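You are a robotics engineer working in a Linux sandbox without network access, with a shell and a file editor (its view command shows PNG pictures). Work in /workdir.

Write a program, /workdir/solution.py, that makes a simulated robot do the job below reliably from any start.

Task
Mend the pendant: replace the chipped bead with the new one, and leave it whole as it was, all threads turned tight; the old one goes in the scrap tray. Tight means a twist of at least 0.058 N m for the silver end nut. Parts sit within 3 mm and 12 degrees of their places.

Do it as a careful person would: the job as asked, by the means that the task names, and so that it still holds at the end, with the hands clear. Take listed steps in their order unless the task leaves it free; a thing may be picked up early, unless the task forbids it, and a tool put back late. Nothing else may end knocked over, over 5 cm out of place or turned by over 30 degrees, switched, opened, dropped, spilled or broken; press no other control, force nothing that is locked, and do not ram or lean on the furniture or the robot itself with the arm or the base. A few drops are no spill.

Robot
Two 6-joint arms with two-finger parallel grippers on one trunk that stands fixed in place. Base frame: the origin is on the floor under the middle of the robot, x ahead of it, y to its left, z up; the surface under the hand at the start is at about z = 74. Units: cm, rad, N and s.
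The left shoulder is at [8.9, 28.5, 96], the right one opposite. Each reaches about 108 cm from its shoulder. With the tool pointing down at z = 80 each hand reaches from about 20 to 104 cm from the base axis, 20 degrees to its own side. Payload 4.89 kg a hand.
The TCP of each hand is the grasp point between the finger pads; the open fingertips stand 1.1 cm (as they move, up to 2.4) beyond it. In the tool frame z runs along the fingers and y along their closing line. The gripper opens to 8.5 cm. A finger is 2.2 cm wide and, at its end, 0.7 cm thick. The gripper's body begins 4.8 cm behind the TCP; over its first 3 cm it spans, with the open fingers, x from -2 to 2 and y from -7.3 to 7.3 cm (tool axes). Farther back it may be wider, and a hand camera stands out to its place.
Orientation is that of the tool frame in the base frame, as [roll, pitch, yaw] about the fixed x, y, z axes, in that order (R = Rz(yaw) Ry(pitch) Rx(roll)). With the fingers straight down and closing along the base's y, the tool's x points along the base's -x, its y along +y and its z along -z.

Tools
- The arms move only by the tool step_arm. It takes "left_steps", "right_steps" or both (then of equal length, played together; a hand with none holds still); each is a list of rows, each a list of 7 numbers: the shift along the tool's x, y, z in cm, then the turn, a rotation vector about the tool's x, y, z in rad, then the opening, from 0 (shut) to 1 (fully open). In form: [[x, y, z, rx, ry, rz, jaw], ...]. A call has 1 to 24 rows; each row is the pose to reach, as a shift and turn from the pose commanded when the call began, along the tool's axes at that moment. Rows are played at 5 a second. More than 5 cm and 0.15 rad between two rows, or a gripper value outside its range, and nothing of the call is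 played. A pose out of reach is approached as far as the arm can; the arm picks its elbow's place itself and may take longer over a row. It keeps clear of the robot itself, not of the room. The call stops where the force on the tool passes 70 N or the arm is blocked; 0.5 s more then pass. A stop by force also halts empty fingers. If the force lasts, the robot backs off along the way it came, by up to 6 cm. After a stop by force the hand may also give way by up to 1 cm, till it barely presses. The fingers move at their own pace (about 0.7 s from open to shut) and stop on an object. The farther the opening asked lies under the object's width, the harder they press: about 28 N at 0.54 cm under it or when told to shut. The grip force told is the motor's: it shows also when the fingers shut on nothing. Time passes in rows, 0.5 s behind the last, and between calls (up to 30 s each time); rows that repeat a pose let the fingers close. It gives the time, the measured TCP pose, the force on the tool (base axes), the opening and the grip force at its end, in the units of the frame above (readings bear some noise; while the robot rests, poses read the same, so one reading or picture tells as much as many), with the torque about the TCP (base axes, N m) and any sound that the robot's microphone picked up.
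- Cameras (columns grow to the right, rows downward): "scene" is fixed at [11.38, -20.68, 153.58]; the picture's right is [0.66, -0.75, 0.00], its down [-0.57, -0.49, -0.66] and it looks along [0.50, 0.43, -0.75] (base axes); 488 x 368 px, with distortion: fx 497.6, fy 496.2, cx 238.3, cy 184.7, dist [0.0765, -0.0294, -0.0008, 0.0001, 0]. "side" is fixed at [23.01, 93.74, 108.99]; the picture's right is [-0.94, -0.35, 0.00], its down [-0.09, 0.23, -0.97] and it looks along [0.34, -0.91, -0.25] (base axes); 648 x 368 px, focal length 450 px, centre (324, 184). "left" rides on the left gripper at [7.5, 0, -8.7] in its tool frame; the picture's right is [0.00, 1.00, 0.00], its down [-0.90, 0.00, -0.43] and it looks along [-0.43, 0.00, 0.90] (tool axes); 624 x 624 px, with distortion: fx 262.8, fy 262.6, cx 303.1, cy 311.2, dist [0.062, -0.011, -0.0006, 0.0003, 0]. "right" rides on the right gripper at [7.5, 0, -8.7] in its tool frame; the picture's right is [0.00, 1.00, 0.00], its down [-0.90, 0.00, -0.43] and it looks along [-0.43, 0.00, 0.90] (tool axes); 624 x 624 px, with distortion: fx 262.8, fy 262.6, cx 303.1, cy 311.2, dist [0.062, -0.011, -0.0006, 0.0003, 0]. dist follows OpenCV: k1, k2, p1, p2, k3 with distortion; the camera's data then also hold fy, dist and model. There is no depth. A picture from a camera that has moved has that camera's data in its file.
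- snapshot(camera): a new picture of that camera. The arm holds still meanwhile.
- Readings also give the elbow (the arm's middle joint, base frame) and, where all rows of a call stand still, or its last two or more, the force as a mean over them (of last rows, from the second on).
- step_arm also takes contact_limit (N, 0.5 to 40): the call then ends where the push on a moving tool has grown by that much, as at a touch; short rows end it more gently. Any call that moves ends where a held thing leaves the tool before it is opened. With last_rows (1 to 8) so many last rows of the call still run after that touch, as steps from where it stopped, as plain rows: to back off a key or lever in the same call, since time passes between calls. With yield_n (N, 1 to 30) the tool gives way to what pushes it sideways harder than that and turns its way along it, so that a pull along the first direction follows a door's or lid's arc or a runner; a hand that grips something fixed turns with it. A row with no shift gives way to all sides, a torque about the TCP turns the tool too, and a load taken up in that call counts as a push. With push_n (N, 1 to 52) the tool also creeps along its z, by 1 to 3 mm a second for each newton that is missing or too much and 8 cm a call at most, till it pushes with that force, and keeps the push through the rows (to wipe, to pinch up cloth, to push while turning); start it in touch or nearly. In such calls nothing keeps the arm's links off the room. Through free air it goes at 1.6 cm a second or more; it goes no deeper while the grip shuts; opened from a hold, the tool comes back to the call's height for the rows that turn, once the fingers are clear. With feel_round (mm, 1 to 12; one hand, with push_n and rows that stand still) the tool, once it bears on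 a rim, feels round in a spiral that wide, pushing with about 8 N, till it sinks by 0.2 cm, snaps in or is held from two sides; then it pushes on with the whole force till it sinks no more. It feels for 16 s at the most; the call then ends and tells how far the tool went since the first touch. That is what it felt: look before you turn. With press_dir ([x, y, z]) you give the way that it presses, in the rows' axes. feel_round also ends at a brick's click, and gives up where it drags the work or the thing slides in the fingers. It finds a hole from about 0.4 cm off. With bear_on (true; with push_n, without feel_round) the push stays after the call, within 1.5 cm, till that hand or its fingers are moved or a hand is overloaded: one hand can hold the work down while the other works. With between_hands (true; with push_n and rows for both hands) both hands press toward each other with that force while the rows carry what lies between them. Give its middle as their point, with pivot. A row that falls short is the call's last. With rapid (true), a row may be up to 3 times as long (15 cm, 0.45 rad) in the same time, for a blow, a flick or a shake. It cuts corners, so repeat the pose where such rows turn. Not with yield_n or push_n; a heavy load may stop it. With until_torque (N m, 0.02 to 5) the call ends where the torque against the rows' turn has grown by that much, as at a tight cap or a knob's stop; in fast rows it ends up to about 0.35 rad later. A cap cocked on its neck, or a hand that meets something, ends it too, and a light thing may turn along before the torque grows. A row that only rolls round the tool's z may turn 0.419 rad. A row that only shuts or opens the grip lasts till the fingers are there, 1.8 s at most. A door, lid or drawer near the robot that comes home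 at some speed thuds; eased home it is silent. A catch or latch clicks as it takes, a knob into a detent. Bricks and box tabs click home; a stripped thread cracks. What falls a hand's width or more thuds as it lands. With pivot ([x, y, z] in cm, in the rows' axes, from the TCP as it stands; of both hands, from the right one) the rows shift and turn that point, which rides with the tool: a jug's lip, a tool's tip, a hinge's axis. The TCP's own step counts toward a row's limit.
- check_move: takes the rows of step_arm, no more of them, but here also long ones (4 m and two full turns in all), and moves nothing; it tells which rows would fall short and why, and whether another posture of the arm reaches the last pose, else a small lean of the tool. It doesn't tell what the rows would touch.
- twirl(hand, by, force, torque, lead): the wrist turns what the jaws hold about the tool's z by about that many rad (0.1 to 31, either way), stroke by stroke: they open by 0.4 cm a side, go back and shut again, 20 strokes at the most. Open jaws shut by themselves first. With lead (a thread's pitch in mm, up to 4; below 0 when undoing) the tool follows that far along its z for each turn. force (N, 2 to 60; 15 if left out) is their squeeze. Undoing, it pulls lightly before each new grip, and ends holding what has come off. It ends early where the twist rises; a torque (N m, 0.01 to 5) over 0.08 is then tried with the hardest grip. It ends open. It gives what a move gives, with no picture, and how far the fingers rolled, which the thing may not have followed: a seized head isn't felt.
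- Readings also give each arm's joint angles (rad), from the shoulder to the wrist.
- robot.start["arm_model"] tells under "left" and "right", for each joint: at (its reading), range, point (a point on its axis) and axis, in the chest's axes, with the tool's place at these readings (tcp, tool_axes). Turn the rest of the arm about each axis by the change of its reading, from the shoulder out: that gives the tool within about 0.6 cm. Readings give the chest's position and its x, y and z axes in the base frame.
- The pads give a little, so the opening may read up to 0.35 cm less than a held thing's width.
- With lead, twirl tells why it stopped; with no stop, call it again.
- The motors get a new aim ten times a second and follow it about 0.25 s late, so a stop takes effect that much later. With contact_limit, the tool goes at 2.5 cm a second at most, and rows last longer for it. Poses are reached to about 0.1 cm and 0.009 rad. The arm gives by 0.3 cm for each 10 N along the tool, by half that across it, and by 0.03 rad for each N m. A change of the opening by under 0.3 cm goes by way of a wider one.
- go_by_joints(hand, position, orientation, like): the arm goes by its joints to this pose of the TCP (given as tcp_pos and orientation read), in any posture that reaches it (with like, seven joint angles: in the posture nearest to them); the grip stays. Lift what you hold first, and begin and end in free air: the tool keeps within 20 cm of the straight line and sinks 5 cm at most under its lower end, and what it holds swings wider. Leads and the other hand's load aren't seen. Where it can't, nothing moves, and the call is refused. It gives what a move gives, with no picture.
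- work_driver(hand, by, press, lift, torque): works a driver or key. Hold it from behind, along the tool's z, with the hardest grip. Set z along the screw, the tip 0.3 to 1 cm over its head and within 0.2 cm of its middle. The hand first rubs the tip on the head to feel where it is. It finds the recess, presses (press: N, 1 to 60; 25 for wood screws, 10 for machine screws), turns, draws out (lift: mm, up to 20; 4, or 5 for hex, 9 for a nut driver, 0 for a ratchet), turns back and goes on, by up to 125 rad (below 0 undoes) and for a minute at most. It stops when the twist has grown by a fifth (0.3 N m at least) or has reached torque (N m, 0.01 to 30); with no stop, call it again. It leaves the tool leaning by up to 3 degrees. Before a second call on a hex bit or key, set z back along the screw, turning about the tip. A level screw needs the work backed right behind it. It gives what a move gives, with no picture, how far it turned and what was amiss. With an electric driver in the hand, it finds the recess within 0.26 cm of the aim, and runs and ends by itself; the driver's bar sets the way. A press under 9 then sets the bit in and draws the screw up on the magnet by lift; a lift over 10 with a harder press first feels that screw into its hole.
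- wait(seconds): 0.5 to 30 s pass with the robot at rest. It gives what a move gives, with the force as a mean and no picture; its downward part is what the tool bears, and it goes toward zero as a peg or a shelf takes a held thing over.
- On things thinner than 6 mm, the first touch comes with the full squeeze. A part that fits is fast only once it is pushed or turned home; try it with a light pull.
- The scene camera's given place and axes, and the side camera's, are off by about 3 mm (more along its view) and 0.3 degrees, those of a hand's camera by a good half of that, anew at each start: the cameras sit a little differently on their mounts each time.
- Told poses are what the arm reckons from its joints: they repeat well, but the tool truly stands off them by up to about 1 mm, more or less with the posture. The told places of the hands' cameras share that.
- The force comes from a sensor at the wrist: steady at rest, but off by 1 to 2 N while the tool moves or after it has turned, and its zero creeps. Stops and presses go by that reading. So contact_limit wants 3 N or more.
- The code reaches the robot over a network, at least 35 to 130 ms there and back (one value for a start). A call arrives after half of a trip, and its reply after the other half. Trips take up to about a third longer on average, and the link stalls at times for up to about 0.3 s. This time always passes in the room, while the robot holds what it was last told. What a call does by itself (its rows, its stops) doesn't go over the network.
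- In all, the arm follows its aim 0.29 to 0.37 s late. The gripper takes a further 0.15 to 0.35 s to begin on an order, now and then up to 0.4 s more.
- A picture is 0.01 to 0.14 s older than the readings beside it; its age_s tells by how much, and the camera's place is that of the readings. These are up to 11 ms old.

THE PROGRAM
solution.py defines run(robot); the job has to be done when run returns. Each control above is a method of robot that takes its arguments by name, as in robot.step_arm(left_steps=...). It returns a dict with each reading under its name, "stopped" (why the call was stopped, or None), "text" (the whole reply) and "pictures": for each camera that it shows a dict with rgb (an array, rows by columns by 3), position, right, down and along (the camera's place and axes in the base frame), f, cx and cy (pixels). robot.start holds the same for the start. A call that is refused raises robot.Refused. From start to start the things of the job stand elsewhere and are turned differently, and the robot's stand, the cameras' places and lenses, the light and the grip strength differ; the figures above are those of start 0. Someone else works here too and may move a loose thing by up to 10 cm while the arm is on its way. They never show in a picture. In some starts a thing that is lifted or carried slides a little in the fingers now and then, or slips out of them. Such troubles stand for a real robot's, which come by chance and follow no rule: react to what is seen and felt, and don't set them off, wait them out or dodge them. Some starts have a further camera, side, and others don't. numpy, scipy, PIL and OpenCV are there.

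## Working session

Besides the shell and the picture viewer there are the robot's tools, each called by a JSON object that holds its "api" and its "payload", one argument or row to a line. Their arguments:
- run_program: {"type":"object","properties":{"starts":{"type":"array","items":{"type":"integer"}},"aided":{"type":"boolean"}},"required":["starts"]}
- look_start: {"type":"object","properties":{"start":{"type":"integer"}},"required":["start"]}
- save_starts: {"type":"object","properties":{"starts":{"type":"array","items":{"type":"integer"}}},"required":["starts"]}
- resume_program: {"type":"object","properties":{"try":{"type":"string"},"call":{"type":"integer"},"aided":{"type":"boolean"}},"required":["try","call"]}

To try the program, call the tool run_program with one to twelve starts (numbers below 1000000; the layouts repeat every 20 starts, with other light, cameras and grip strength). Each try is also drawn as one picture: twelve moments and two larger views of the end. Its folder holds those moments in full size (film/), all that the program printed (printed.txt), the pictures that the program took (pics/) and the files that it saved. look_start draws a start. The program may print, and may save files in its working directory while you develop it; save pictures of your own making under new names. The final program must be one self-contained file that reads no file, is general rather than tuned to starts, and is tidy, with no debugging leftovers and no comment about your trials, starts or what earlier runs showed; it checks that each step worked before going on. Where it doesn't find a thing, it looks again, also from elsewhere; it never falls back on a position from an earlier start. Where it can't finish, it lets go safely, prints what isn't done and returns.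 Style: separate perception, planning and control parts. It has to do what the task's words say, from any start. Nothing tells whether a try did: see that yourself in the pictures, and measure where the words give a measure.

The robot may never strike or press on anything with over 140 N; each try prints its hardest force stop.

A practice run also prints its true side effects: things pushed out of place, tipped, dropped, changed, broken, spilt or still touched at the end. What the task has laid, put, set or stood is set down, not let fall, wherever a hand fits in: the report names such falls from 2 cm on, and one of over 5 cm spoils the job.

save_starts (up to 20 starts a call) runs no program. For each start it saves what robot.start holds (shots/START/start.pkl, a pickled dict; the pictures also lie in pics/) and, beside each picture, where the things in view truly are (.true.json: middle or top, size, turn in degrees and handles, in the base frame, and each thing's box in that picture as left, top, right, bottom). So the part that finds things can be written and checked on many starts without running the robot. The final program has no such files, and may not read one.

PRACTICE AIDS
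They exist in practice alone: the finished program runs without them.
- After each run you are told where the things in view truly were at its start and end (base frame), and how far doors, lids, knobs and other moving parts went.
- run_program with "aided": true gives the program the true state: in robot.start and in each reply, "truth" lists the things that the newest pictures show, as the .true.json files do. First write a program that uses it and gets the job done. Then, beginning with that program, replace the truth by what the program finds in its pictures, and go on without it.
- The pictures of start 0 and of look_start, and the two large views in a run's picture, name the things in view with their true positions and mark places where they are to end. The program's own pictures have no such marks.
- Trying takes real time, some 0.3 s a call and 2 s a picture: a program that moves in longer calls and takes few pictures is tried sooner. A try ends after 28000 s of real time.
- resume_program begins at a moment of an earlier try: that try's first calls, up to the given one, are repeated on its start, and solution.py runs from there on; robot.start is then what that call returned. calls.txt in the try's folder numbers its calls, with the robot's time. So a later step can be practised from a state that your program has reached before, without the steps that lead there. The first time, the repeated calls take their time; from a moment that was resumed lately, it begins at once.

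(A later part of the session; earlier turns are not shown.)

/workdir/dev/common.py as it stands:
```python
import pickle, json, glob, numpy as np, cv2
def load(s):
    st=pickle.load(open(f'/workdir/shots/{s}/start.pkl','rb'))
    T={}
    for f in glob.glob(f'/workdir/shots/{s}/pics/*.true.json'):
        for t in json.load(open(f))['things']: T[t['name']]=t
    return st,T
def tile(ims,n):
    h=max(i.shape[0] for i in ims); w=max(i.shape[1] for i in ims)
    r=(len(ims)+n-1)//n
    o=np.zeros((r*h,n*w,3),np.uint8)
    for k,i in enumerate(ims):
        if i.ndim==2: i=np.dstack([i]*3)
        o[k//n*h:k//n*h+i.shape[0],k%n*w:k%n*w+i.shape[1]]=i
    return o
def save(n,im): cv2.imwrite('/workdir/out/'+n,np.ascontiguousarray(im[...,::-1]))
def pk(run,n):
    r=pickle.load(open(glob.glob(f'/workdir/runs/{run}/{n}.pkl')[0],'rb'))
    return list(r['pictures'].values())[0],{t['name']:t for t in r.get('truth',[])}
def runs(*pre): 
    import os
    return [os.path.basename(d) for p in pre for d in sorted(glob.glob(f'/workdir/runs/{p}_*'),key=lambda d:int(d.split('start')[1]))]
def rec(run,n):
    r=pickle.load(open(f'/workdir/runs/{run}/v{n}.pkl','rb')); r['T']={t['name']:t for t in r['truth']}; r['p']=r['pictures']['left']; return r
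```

{"api": "run_program", "payload": {
  "starts": [110,111,112,113,114,115,116,117,118,119]
}}

```text
start 110: the program ran to its end; ended at 453 s after 247 calls; force stops 0; side effects: none; picture: runs/031_start110/film.png
truly, at the start (base frame, cm): red bead middle [51.0, 1.0, 78.5], turned -90.0 degrees; orange bead middle [51.0, 1.0, 79.8], turned -90.0 degrees; green bead middle [51.0, 1.0, 81.1], turned -90.0 degrees; new bead middle [44.0, 1.7, 74.6], turned -76.0 degrees; purple bead middle [51.0, 1.0, 83.7], turned -90.0 degrees; silver end nut middle [51.0, 1.0, 85.2], turned -90.0 degrees; chipped bead middle [51.0, 1.0, 82.4], turned -90.0 degrees; barp scrap top [50.0, -18.0, 74.4], turned -90.0 degrees; bead board middle [50.0, 18.0, 75.0], turned -90.0 degrees; ring mandrel middle [90.0, 40.0, 82.6], turned -90.0 degrees; red carnelian stone middle [53.0, 52.0, 74.8], turned -90.0 degrees; teal turquoise stone middle [59.0, 58.0, 74.7], turned -90.0 degrees; scrap tray middle [50.0, -18.0, 75.1], turned -90.0 degrees; purple amethyst stone middle [45.0, 52.0, 74.7], turned -90.0 degrees; pendant bar middle [51.0, 1.0, 80.5], turned -90.0 degrees; green malachite stone middle [47.0, 58.0, 74.6], turned -90.0 degrees
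truly, at the end (base frame, cm): red bead middle [51.0, 1.0, 78.5], turned -90.0 degrees; orange bead middle [51.0, 1.0, 79.8], turned -90.0 degrees; green bead middle [51.0, 1.0, 81.1], turned -90.0 degrees; new bead middle [51.0, 1.0, 82.4], turned -79.0 degrees; purple bead middle [51.0, 1.0, 83.7], turned -90.0 degrees; silver end nut middle [51.0, 1.0, 85.2], turned 47.0 degrees; chipped bead middle [49.8, -18.1, 75.0], turned -87.0 degrees; barp scrap top [50.0, -18.0, 74.4], turned -90.0 degrees; scrap tray middle [50.0, -18.0, 75.1], turned -90.0 degrees; pendant bar middle [51.0, 1.0, 80.5], turned -90.0 degrees; leaflet middle [74.2, -5.7, 87.3], turned -95.0 degrees
The pendant is mended and the chipped bead is in the scrap tray.

start 111: the program ran to its end; ended at 471 s after 247 calls; force stops 0; side effects: none; picture: runs/031_start111/film.png
truly, at the start (base frame, cm): red bead middle [46.0, 11.0, 78.5], turned -90.0 degrees; orange bead middle [46.0, 11.0, 79.8], turned -90.0 degrees; green bead middle [46.0, 11.0, 81.1], turned -90.0 degrees; new bead middle [50.6, 28.5, 74.6], turned 158.0 degrees; purple bead middle [46.0, 11.0, 83.7], turned -90.0 degrees; silver end nut middle [46.0, 11.0, 85.2], turned -90.0 degrees; chipped bead middle [46.0, 11.0, 82.4], turned -90.0 degrees; barp scrap top [45.4, 1.1, 74.4], turned -19.0 degrees; leaflet middle [63.1, 6.5, 87.3], turned -90.0 degrees; ring mandrel middle [85.0, 50.0, 82.6], turned -90.0 degrees; scrap tray middle [45.4, 1.1, 75.1], turned -19.0 degrees; red carnelian stone middle [48.0, 62.0, 74.8], turned -90.0 degrees; pendant bar middle [46.0, 11.0, 80.5], turned -90.0 degrees; bead board middle [45.0, 28.0, 75.0], turned -90.0 degrees; teal turquoise stone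 middle [54.0, 68.0, 74.7], turned -90.0 degrees; purple amethyst stone middle [40.0, 62.0, 74.7], turned -90.0 degrees
truly, at the end (base frame, cm): red bead middle [46.0, 11.0, 78.5], turned -91.0 degrees; orange bead middle [46.0, 11.0, 79.8], turned -91.0 degrees; green bead middle [46.0, 11.0, 81.1], turned -92.0 degrees; new bead middle [46.0, 11.0, 82.4], turned 166.0 degrees; purple bead middle [46.0, 11.0, 83.7], turned -92.0 degrees; silver end nut middle [46.0, 11.0, 85.2], turned 50.0 degrees; chipped bead middle [45.3, 1.2, 75.0], turned -30.0 degrees; barp scrap top [45.4, 1.1, 74.4], turned -19.0 degrees; pendant bar middle [46.0, 11.0, 80.5], turned -91.0 degrees; leaflet middle [63.1, 6.5, 87.3], turned -90.0 degrees; scrap tray middle [45.4, 1.1, 75.1], turned -19.0 degrees; bead board middle [45.0, 28.0, 75.0], turned -90.0 degrees
The pendant is mended and the chipped bead is in the scrap tray.

start 112: the program ran to its end; ended at 505 s after 270 calls; force stops 0; side effects: none; picture: runs/031_start112/film.png
truly, at the start (base frame, cm): red bead middle [51.0, 16.0, 78.5], turned -90.0 degrees; orange bead middle [51.0, 16.0, 79.8], turned -90.0 degrees; green bead middle [51.0, 16.0, 81.1], turned -90.0 degrees; new bead middle [42.4, 19.0, 74.6], turned -133.0 degrees; purple bead middle [51.0, 16.0, 83.7], turned -90.0 degrees; silver end nut middle [51.0, 16.0, 85.2], turned -90.0 degrees; chipped bead middle [51.0, 16.0, 82.4], turned -90.0 degrees; barp scrap top [58.1, 23.6, 74.4], turned -93.0 degrees; pendant bar middle [51.0, 16.0, 80.5], turned -90.0 degrees; red carnelian stone middle [53.0, 67.0, 74.8], turned -90.0 degrees; purple amethyst stone middle [45.0, 67.0, 74.7], turned -90.0 degrees; bead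 board middle [50.0, 33.0, 75.0], turned -90.0 degrees; teal turquoise stone middle [59.0, 73.0, 74.7], turned -90.0 degrees; green malachite stone middle [47.0, 73.0, 74.6], turned -90.0 degrees; scrap tray middle [58.1, 23.6, 75.1], turned -93.0 degrees; leaflet middle [82.7, 18.3, 87.3], turned -80.0 degrees
truly, at the end (base frame, cm): red bead middle [51.0, 16.0, 78.5], turned -90.0 degrees; orange bead middle [51.0, 16.0, 79.8], turned -90.0 degrees; green bead middle [51.0, 16.0, 81.1], turned -90.0 degrees; new bead middle [51.0, 16.0, 82.4], turned -171.0 degrees; purple bead middle [51.0, 16.0, 83.7], turned -69.0 degrees; silver end nut middle [51.0, 16.0, 85.2], turned 43.0 degrees; chipped bead middle [58.1, 23.5, 75.0], turned -87.0 degrees; barp scrap top [58.1, 23.6, 74.4], turned -93.0 degrees; scrap tray middle [58.1, 23.6, 75.1], turned -93.0 degrees; bead board middle [50.0, 33.0, 75.0], turned -90.0 degrees; leaflet middle [82.7, 18.3, 87.3], turned -80.0 degrees
The pendant is mended and the chipped bead is in the scrap tray.

start 113: the program ran to its end; ended at 539 s after 284 calls; force stops 0; side effects: none; picture: runs/031_start113/film.png
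truly, at the start (base frame, cm): red bead middle [46.0, 6.0, 78.5], turned -90.0 degrees; orange bead middle [46.0, 6.0, 79.8], turned -90.0 degrees; green bead middle [46.0, 6.0, 81.1], turned -90.0 degrees; new bead middle [35.9, 27.3, 74.6], turned 31.0 degrees; purple bead middle [46.0, 6.0, 83.7], turned -90.0 degrees; silver end nut middle [46.0, 6.0, 85.2], turned -90.0 degrees; chipped bead middle [46.0, 6.0, 82.4], turned -90.0 degrees; barp scrap top [45.0, -13.0, 74.4], turned -90.0 degrees; leaflet middle [66.9, 8.5, 87.3], turned -103.0 degrees; bead board middle [45.0, 23.0, 75.0], turned -90.0 degrees; ring mandrel middle [85.0, 45.0, 82.6], turned -90.0 degrees; pendant bar middle [46.0, 6.0, 80.5], turned -90.0 degrees; scrap tray middle [45.0, -13.0, 75.1], turned -90.0 degrees; red carnelian stone middle [48.0, 57.0, 74.8], turned -90.0 degrees
truly, at the end (base frame, cm): red bead middle [46.0, 6.0, 78.5], turned -91.0 degrees; orange bead middle [46.0, 6.0, 79.8], turned -91.0 degrees; green bead middle [46.0, 6.0, 81.1], turned -91.0 degrees; new bead middle [46.0, 6.0, 82.4], turned 33.0 degrees; purple bead middle [46.0, 6.0, 83.7], turned -90.0 degrees; silver end nut middle [46.0, 6.0, 85.2], turned 52.0 degrees; chipped bead middle [44.8, -13.0, 75.0], turned -87.0 degrees; barp scrap top [45.0, -13.0, 74.4], turned -90.0 degrees; scrap tray middle [45.0, -13.0, 75.1], turned -90.0 degrees; pendant bar middle [46.0, 6.0, 80.5], turned -91.0 degrees; leaflet middle [66.9, 8.5, 87.3], turned -103.0 degrees
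The new bead is not in the fingers; looking for it.
The pendant is mended and the chipped bead is in the scrap tray.

start 114: the program ran to its end; ended at 471 s after 253 calls; force stops 0; side effects: none; picture: runs/031_start114/film.png
truly, at the start (base frame, cm): red bead middle [41.0, 11.0, 78.5], turned -90.0 degrees; orange bead middle [41.0, 11.0, 79.8], turned -90.0 degrees; green bead middle [41.0, 11.0, 81.1], turned -90.0 degrees; new bead middle [35.1, 35.7, 74.6], turned 95.0 degrees; purple bead middle [41.0, 11.0, 83.7], turned -90.0 degrees; silver end nut middle [41.0, 11.0, 85.2], turned -90.0 degrees; chipped bead middle [41.0, 11.0, 82.4], turned -90.0 degrees; barp scrap top [40.0, -8.0, 74.4], turned -90.0 degrees; leaflet middle [61.3, 22.2, 87.3], turned -97.0 degrees; scrap tray middle [40.0, -8.0, 75.1], turned -90.0 degrees; pendant bar middle [41.0, 11.0, 80.5], turned -90.0 degrees; ring mandrel middle [80.0, 50.0, 82.6], turned -90.0 degrees; bead board middle [40.0, 28.0, 75.0], turned -90.0 degrees; red carnelian stone middle [43.0, 62.0, 74.8], turned -90.0 degrees; teal turquoise stone middle [49.0, 68.0, 74.7], turned -90.0 degrees; silver wire spool middle [82.0, -20.0, 75.3], turned 90.0 degrees
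truly, at the end (base frame, cm): red bead middle [41.0, 11.0, 78.5], turned -90.0 degrees; orange bead middle [41.0, 11.0, 79.8], turned -91.0 degrees; green bead middle [41.0, 11.0, 81.1], turned -91.0 degrees; new bead middle [41.0, 11.1, 82.4], turned 94.0 degrees; purple bead middle [41.0, 11.0, 83.7], turned -91.0 degrees; silver end nut middle [41.0, 11.0, 85.2], turned 55.0 degrees; chipped bead middle [39.8, -7.9, 75.0], turned -89.0 degrees; barp scrap top [40.0, -8.0, 74.4], turned -90.0 degrees; scrap tray middle [40.0, -8.0, 75.1], turned -90.0 degrees; pendant bar middle [41.0, 11.0, 80.5], turned -90.0 degrees; leaflet middle [61.3, 22.2, 87.3], turned -97.0 degrees
The pendant is mended and the chipped bead is in the scrap tray.

start 115: the program ran to its end; ended at 539 s after 284 calls; force stops 0; side effects: none; picture: runs/031_start115/film.png
truly, at the start (base frame, cm): red bead middle [46.0, 6.0, 78.5], turned -90.0 degrees; orange bead middle [46.0, 6.0, 79.8], turned -90.0 degrees; green bead middle [46.0, 6.0, 81.1], turned -90.0 degrees; new bead middle [51.2, 31.9, 74.6], turned 76.0 degrees; purple bead middle [46.0, 6.0, 83.7], turned -90.0 degrees; silver end nut middle [46.0, 6.0, 85.2], turned -90.0 degrees; chipped bead middle [46.0, 6.0, 82.4], turned -90.0 degrees; barp scrap top [55.1, 3.4, 74.4], turned 151.0 degrees; bead board middle [45.0, 23.0, 75.0], turned -90.0 degrees; leaflet middle [77.5, 5.2, 87.3], turned -85.0 degrees; scrap tray middle [55.1, 3.4, 75.1], turned 151.0 degrees; pendant bar middle [46.0, 6.0, 80.5], turned -90.0 degrees; ring mandrel middle [85.0, 45.0, 82.6], turned -90.0 degrees; red carnelian stone middle [48.0, 57.0, 74.8], turned -90.0 degrees; silver wire spool middle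 [87.0, -25.0, 75.3], turned 90.0 degrees; purple amethyst stone middle [40.0, 57.0, 74.7], turned -90.0 degrees
truly, at the end (base frame, cm): red bead middle [46.0, 6.0, 78.5], turned -90.0 degrees; orange bead middle [46.0, 6.0, 79.8], turned -90.0 degrees; green bead middle [46.0, 6.0, 81.1], turned -90.0 degrees; new bead middle [46.0, 6.0, 82.4], turned 69.0 degrees; purple bead middle [46.0, 6.0, 83.7], turned -89.0 degrees; silver end nut middle [46.0, 6.0, 85.2], turned 48.0 degrees; chipped bead middle [55.0, 3.4, 75.0], turned -42.0 degrees; barp scrap top [55.1, 3.4, 74.4], turned 151.0 degrees; scrap tray middle [55.1, 3.4, 75.1], turned 151.0 degrees; leaflet middle [77.5, 5.2, 87.3], turned -85.0 degrees; bead board middle [45.0, 23.0, 75.0], turned -90.0 degrees
The new bead is not in the fingers; looking for it.
The pendant is mended and the chipped bead is in the scrap tray.

start 116: the program ran to its end; ended at 456 s after 248 calls; force stops 0; side effects: none; picture: runs/031_start116/film.png
truly, at the start (base frame, cm): red bead middle [41.0, 11.0, 78.5], turned -90.0 degrees; orange bead middle [41.0, 11.0, 79.8], turned -90.0 degrees; green bead middle [41.0, 11.0, 81.1], turned -90.0 degrees; new bead middle [48.7, 25.5, 74.6], turned 76.0 degrees; purple bead middle [41.0, 11.0, 83.7], turned -90.0 degrees; silver end nut middle [41.0, 11.0, 85.2], turned -90.0 degrees; chipped bead middle [41.0, 11.0, 82.4], turned -90.0 degrees; barp scrap top [40.0, -8.0, 74.4], turned -90.0 degrees; ring mandrel middle [80.0, 50.0, 82.6], turned -90.0 degrees; leaflet middle [69.9, 13.8, 87.3], turned -78.0 degrees; silver wire spool middle [82.0, -20.0, 75.3], turned 90.0 degrees; scrap tray middle [40.0, -8.0, 75.1], turned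 -90.0 degrees; pendant bar middle [41.0, 11.0, 80.5], turned -90.0 degrees; red carnelian stone middle [43.0, 62.0, 74.8], turned -90.0 degrees; bead board middle [40.0, 28.0, 75.0], turned -90.0 degrees; teal turquoise stone middle [49.0, 68.0, 74.7], turned -90.0 degrees
truly, at the end (base frame, cm): red bead middle [41.0, 11.0, 78.5], turned -90.0 degrees; orange bead middle [41.0, 11.0, 79.8], turned -90.0 degrees; green bead middle [41.0, 11.0, 81.1], turned -90.0 degrees; new bead middle [41.0, 11.0, 82.4], turned 72.0 degrees; purple bead middle [41.0, 10.9, 83.7], turned -90.0 degrees; silver end nut middle [41.0, 11.0, 85.2], turned 54.0 degrees; chipped bead middle [39.8, -8.2, 75.0], turned -87.0 degrees; barp scrap top [40.0, -8.0, 74.4], turned -90.0 degrees; scrap tray middle [40.0, -8.0, 75.1], turned -90.0 degrees; pendant bar middle [41.0, 11.0, 80.5], turned -90.0 degrees; leaflet middle [69.9, 13.8, 87.3], turned -78.0 degrees
The pendant is mended and the chipped bead is in the scrap tray.

start 117: the program ran to its end; ended at 473 s after 247 calls; force stops 0; side effects: none; picture: runs/031_start117/film.png
truly, at the start (base frame, cm): red bead middle [51.0, 16.0, 78.5], turned -90.0 degrees; orange bead middle [51.0, 16.0, 79.8], turned -90.0 degrees; green bead middle [51.0, 16.0, 81.1], turned -90.0 degrees; new bead middle [57.9, 38.9, 74.6], turned 71.0 degrees; purple bead middle [51.0, 16.0, 83.7], turned -90.0 degrees; silver end nut middle [51.0, 16.0, 85.2], turned -90.0 degrees; chipped bead middle [51.0, 16.0, 82.4], turned -90.0 degrees; barp scrap top [50.0, -3.0, 74.4], turned -90.0 degrees; leaflet middle [68.7, 11.7, 87.3], turned -88.0 degrees; scrap tray middle [50.0, -3.0, 75.1], turned -90.0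 degrees; pendant bar middle [51.0, 16.0, 80.5], turned -90.0 degrees; red carnelian stone middle [53.0, 67.0, 74.8], turned -90.0 degrees; bead board middle [50.0, 33.0, 75.0], turned -90.0 degrees; purple amethyst stone middle [45.0, 67.0, 74.7], turned -90.0 degrees; teal turquoise stone middle [59.0, 73.0, 74.7], turned -90.0 degrees; green malachite stone middle [47.0, 73.0, 74.6], turned -90.0 degrees
truly, at the end (base frame, cm): red bead middle [51.0, 16.0, 78.5], turned -90.0 degrees; orange bead middle [51.0, 16.0, 79.8], turned -90.0 degrees; green bead middle [51.0, 16.0, 81.1], turned -90.0 degrees; new bead middle [51.0, 16.0, 82.4], turned 104.0 degrees; purple bead middle [51.0, 16.0, 83.7], turned -72.0 degrees; silver end nut middle [51.0, 16.0, 85.2], turned 58.0 degrees; chipped bead middle [49.9, -3.1, 75.0], turned -88.0 degrees; barp scrap top [50.0, -3.0, 74.4], turned -90.0 degrees; scrap tray middle [50.0, -3.0, 75.1], turned -90.0 degrees; pendant bar middle [51.0, 16.0, 80.5], turned -91.0 degrees; leaflet middle [68.7, 11.7, 87.3], turned -88.0 degrees
The pendant is mended and the chipped bead is in the scrap tray.

start 118: the program ran to its end; ended at 473 s after 253 calls; force stops 0; side effects: none; picture: runs/031_start118/film.png
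truly, at the start (base frame, cm): red bead middle [46.0, 11.0, 78.5], turned -90.0 degrees; orange bead middle [46.0, 11.0, 79.8], turned -90.0 degrees; green bead middle [46.0, 11.0, 81.1], turned -90.0 degrees; new bead middle [55.4, 15.2, 74.6], turned -56.0 degrees; purple bead middle [46.0, 11.0, 83.7], turned -90.0 degrees; silver end nut middle [46.0, 11.0, 85.2], turned -90.0 degrees; chipped bead middle [46.0, 11.0, 82.4], turned -90.0 degrees; barp scrap top [45.0, -8.0, 74.4], turned -90.0 degrees; scrap tray middle [45.0, -8.0, 75.1], turned -90.0 degrees; leaflet middle [75.3, 11.1, 87.3], turned -102.0 degrees; ring mandrel middle [85.0, 50.0, 82.6], turned -90.0 degrees; bead board middle [45.0, 28.0, 75.0], turned -90.0 degrees; silver wire spool middle [87.0, -20.0, 75.3], turned 90.0 degrees
truly, at the end (base frame, cm): red bead middle [46.0, 11.0, 78.5], turned -90.0 degrees; orange bead middle [46.0, 11.0, 79.8], turned -90.0 degrees; green bead middle [46.0, 11.0, 81.1], turned -90.0 degrees; new bead middle [46.0, 11.1, 82.4], turned -46.0 degrees; purple bead middle [46.0, 11.0, 83.7], turned -89.0 degrees; silver end nut middle [46.0, 11.0, 85.2], turned 53.0 degrees; chipped bead middle [44.9, -7.8, 75.0], turned -87.0 degrees; barp scrap top [45.0, -8.0, 74.4], turned -90.0 degrees; scrap tray middle [45.0, -8.0, 75.1], turned -90.0 degrees; pendant bar middle [46.0, 11.0, 80.5], turned -90.0 degrees; leaflet middle [75.3, 11.1, 87.3], turned -102.0 degrees
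The pendant is mended and the chipped bead is in the scrap tray.

start 119: the program ran to its end; ended at 484 s after 247 calls; force stops 0; side effects: none; picture: runs/031_start119/film.png
truly, at the start (base frame, cm): red bead middle [46.0, 11.0, 78.5], turned -90.0 degrees; orange bead middle [46.0, 11.0, 79.8], turned -90.0 degrees; green bead middle [46.0, 11.0, 81.1], turned -90.0 degrees; new bead middle [50.6, 2.2, 74.6], turned 47.0 degrees; purple bead middle [46.0, 11.0, 83.7], turned -90.0 degrees; silver end nut middle [46.0, 11.0, 85.2], turned -90.0 degrees; chipped bead middle [46.0, 11.0, 82.4], turned -90.0 degrees; barp scrap top [45.0, -8.0, 74.4], turned -90.0 degrees; leaflet middle [67.0, 0.0, 87.3], turned -98.0 degrees; scrap tray middle [45.0, -8.0, 75.1], turned -90.0 degrees; bead board middle [45.0, 28.0, 75.0], turned -90.0 degrees; red carnelian stone middle [48.0, 62.0, 74.8], turned -90.0 degrees; purple amethyst stone middle [40.0, 62.0, 74.7], turned -90.0 degrees
truly, at the end (base frame, cm): red bead middle [46.0, 11.0, 78.5], turned -92.0 degrees; orange bead middle [46.0, 11.0, 79.8], turned -92.0 degrees; green bead middle [46.0, 11.0, 81.1], turned -92.0 degrees; new bead middle [46.0, 11.0, 82.4], turned 54.0 degrees; purple bead middle [46.0, 11.0, 83.7], turned -91.0 degrees; silver end nut middle [46.0, 11.0, 85.2], turned 71.0 degrees; chipped bead middle [44.9, -8.0, 75.0], turned -87.0 degrees; barp scrap top [45.0, -8.0, 74.4], turned -90.0 degrees; scrap tray middle [45.0, -8.0, 75.1], turned -90.0 degrees; leaflet middle [67.0, 0.0, 87.3], turned -98.0 degrees; pendant bar middle [46.0, 11.0, 80.5], turned -92.0 degrees
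The pendant is mended and the chipped bead is in the scrap tray.
```

```bash
cd /workdir && cmp solution.py runs/031_start119/solution.py && echo same; grep -n -i -E "truth|open\('|pickle|debug|start [0-9]|trial" solution.py; for s in 113 115; do ls runs/031_start$s/pics | grep left.png | tr '\n' ' '; echo; grep snapshot runs/031_start$s/calls.txt | awk '{printf "%s@%s ",$1,$2}'; echo; done
cd dev; python3 - <<'E'
from common import *
ims=[]
for s in (113,115):
    F=sorted(glob.glob(f'/workdir/runs/031_start{s}/pics/*left.png'))
    for f in F[15:27]:
        im=cv2.resize(cv2.imread(f)[60:520,80:540,::-1],(230,230),interpolation=cv2.INTER_AREA); cv2.putText(im,f'{s} '+f.split('/')[-1][:3],(3,14),0,.5,(255,255,0),1); ims.append(im)
save('c1.png',tile(ims,6))
E
```

```text
same
000_left.png 006_left.png 011_left.png 016_left.png 019_left.png 023_left.png 026_left.png 028_left.png 033_left.png 036_left.png 099_left.png 104_left.png 123_left.png 139_left.png 149_left.png 154_left.png 156_left.png 160_left.png 173_left.png 177_left.png 181_left.png 186_left.png 189_left.png 194_left.png 197_left.png 201_left.png 210_left.png 220_left.png 225_left.png 228_left.png 232_left.png 241_left.png 250_left.png 256_left.png 258_left.png 262_left.png 271_left.png 319_left.png 321_left.png 323_left.png 325_left.png 
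5@6.8 9@11.5 13@16.7 16@20.2 19@26.5 21@30.0 23@33.4 27@43.5 29@47.9 77@147.9 82@154.3 98@179.4 112@206.8 121@221.2 125@229.3 127@233.7 131@240.0 142@257.0 146@262.2 150@266.9 154@271.6 157@274.9 162@284.8 164@289.2 168@295.5 176@309.8 185@327.5 190@336.1 192@340.5 196@347.1 204@359.8 213@375.3 218@383.7 220@388.1 224@395.2 232@407.8 276@525.3 278@528.7 280@532.1 282@536.1 
000_left.png 006_left.png 011_left.png 016_left.png 020_left.png 024_left.png 026_left.png 029_left.png 034_left.png 037_left.png 099_left.png 105_left.png 123_left.png 139_left.png 149_left.png 154_left.png 156_left.png 161_left.png 173_left.png 177_left.png 182_left.png 186_left.png 189_left.png 195_left.png 197_left.png 202_left.png 210_left.png 220_left.png 226_left.png 228_left.png 232_left.png 241_left.png 251_left.png 256_left.png 258_left.png 263_left.png 271_left.png 320_left.png 322_left.png 324_left.png 326_left.png 
5@7.2 9@12.9 13@18.9 16@23.6 19@29.2 21@32.6 23@36.0 27@46.2 29@50.5 77@148.5 82@154.9 98@179.4 112@205.1 121@222.4 125@230.0 127@234.4 131@240.1 142@259.2 146@264.2 150@269.6 154@275.3 157@280.1 162@289.9 164@294.2 168@300.2 176@312.8 185@330.4 190@338.9 192@343.3 196@349.9 204@362.9 213@377.9 218@386.1 220@390.5 224@398.7 232@411.0 276@525.2 278@528.6 280@531.9 282@536.1 
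```

View /workdir/out/c1.png

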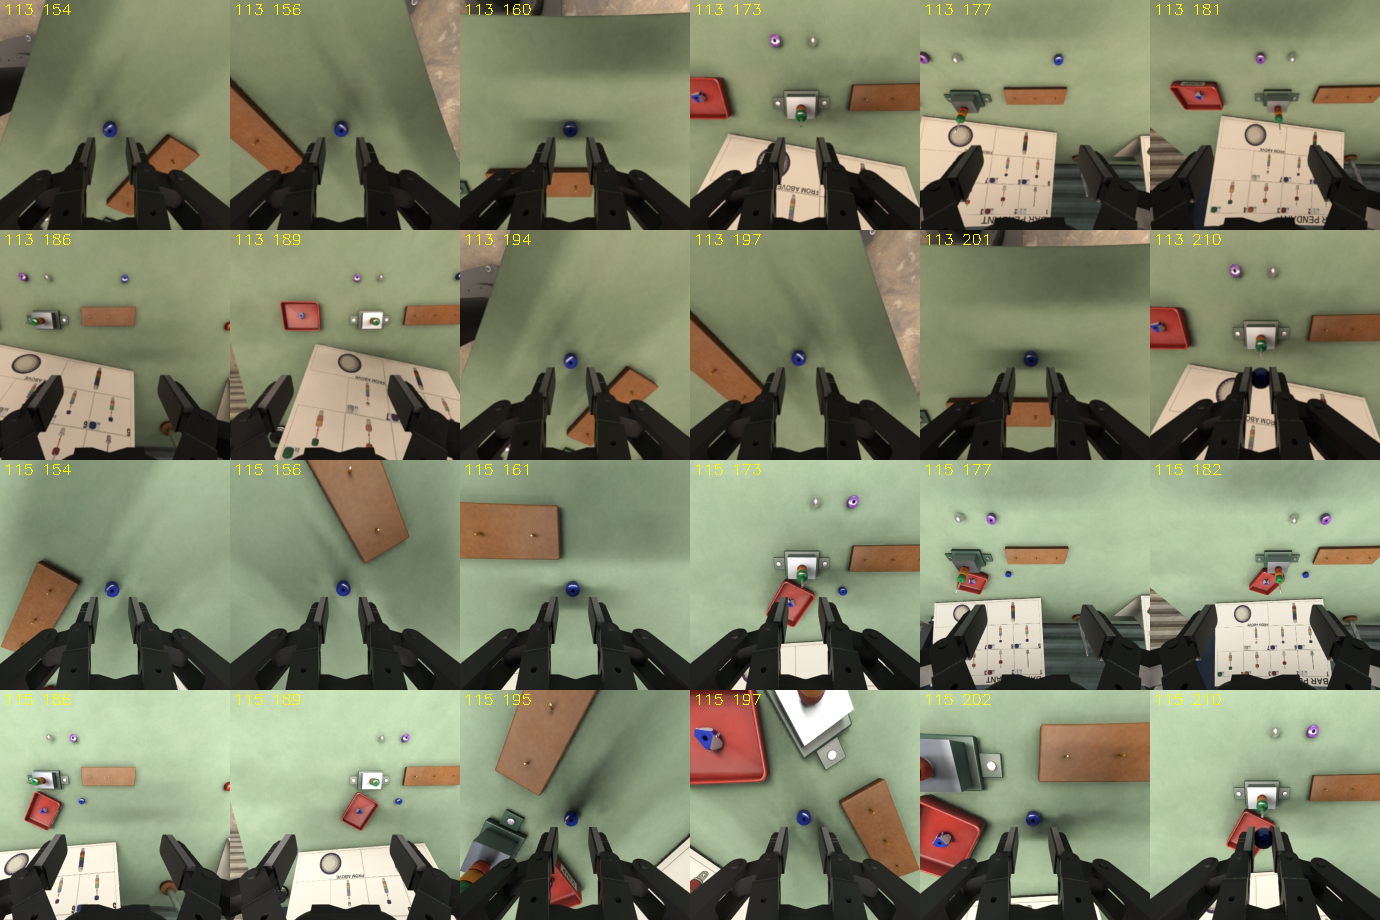

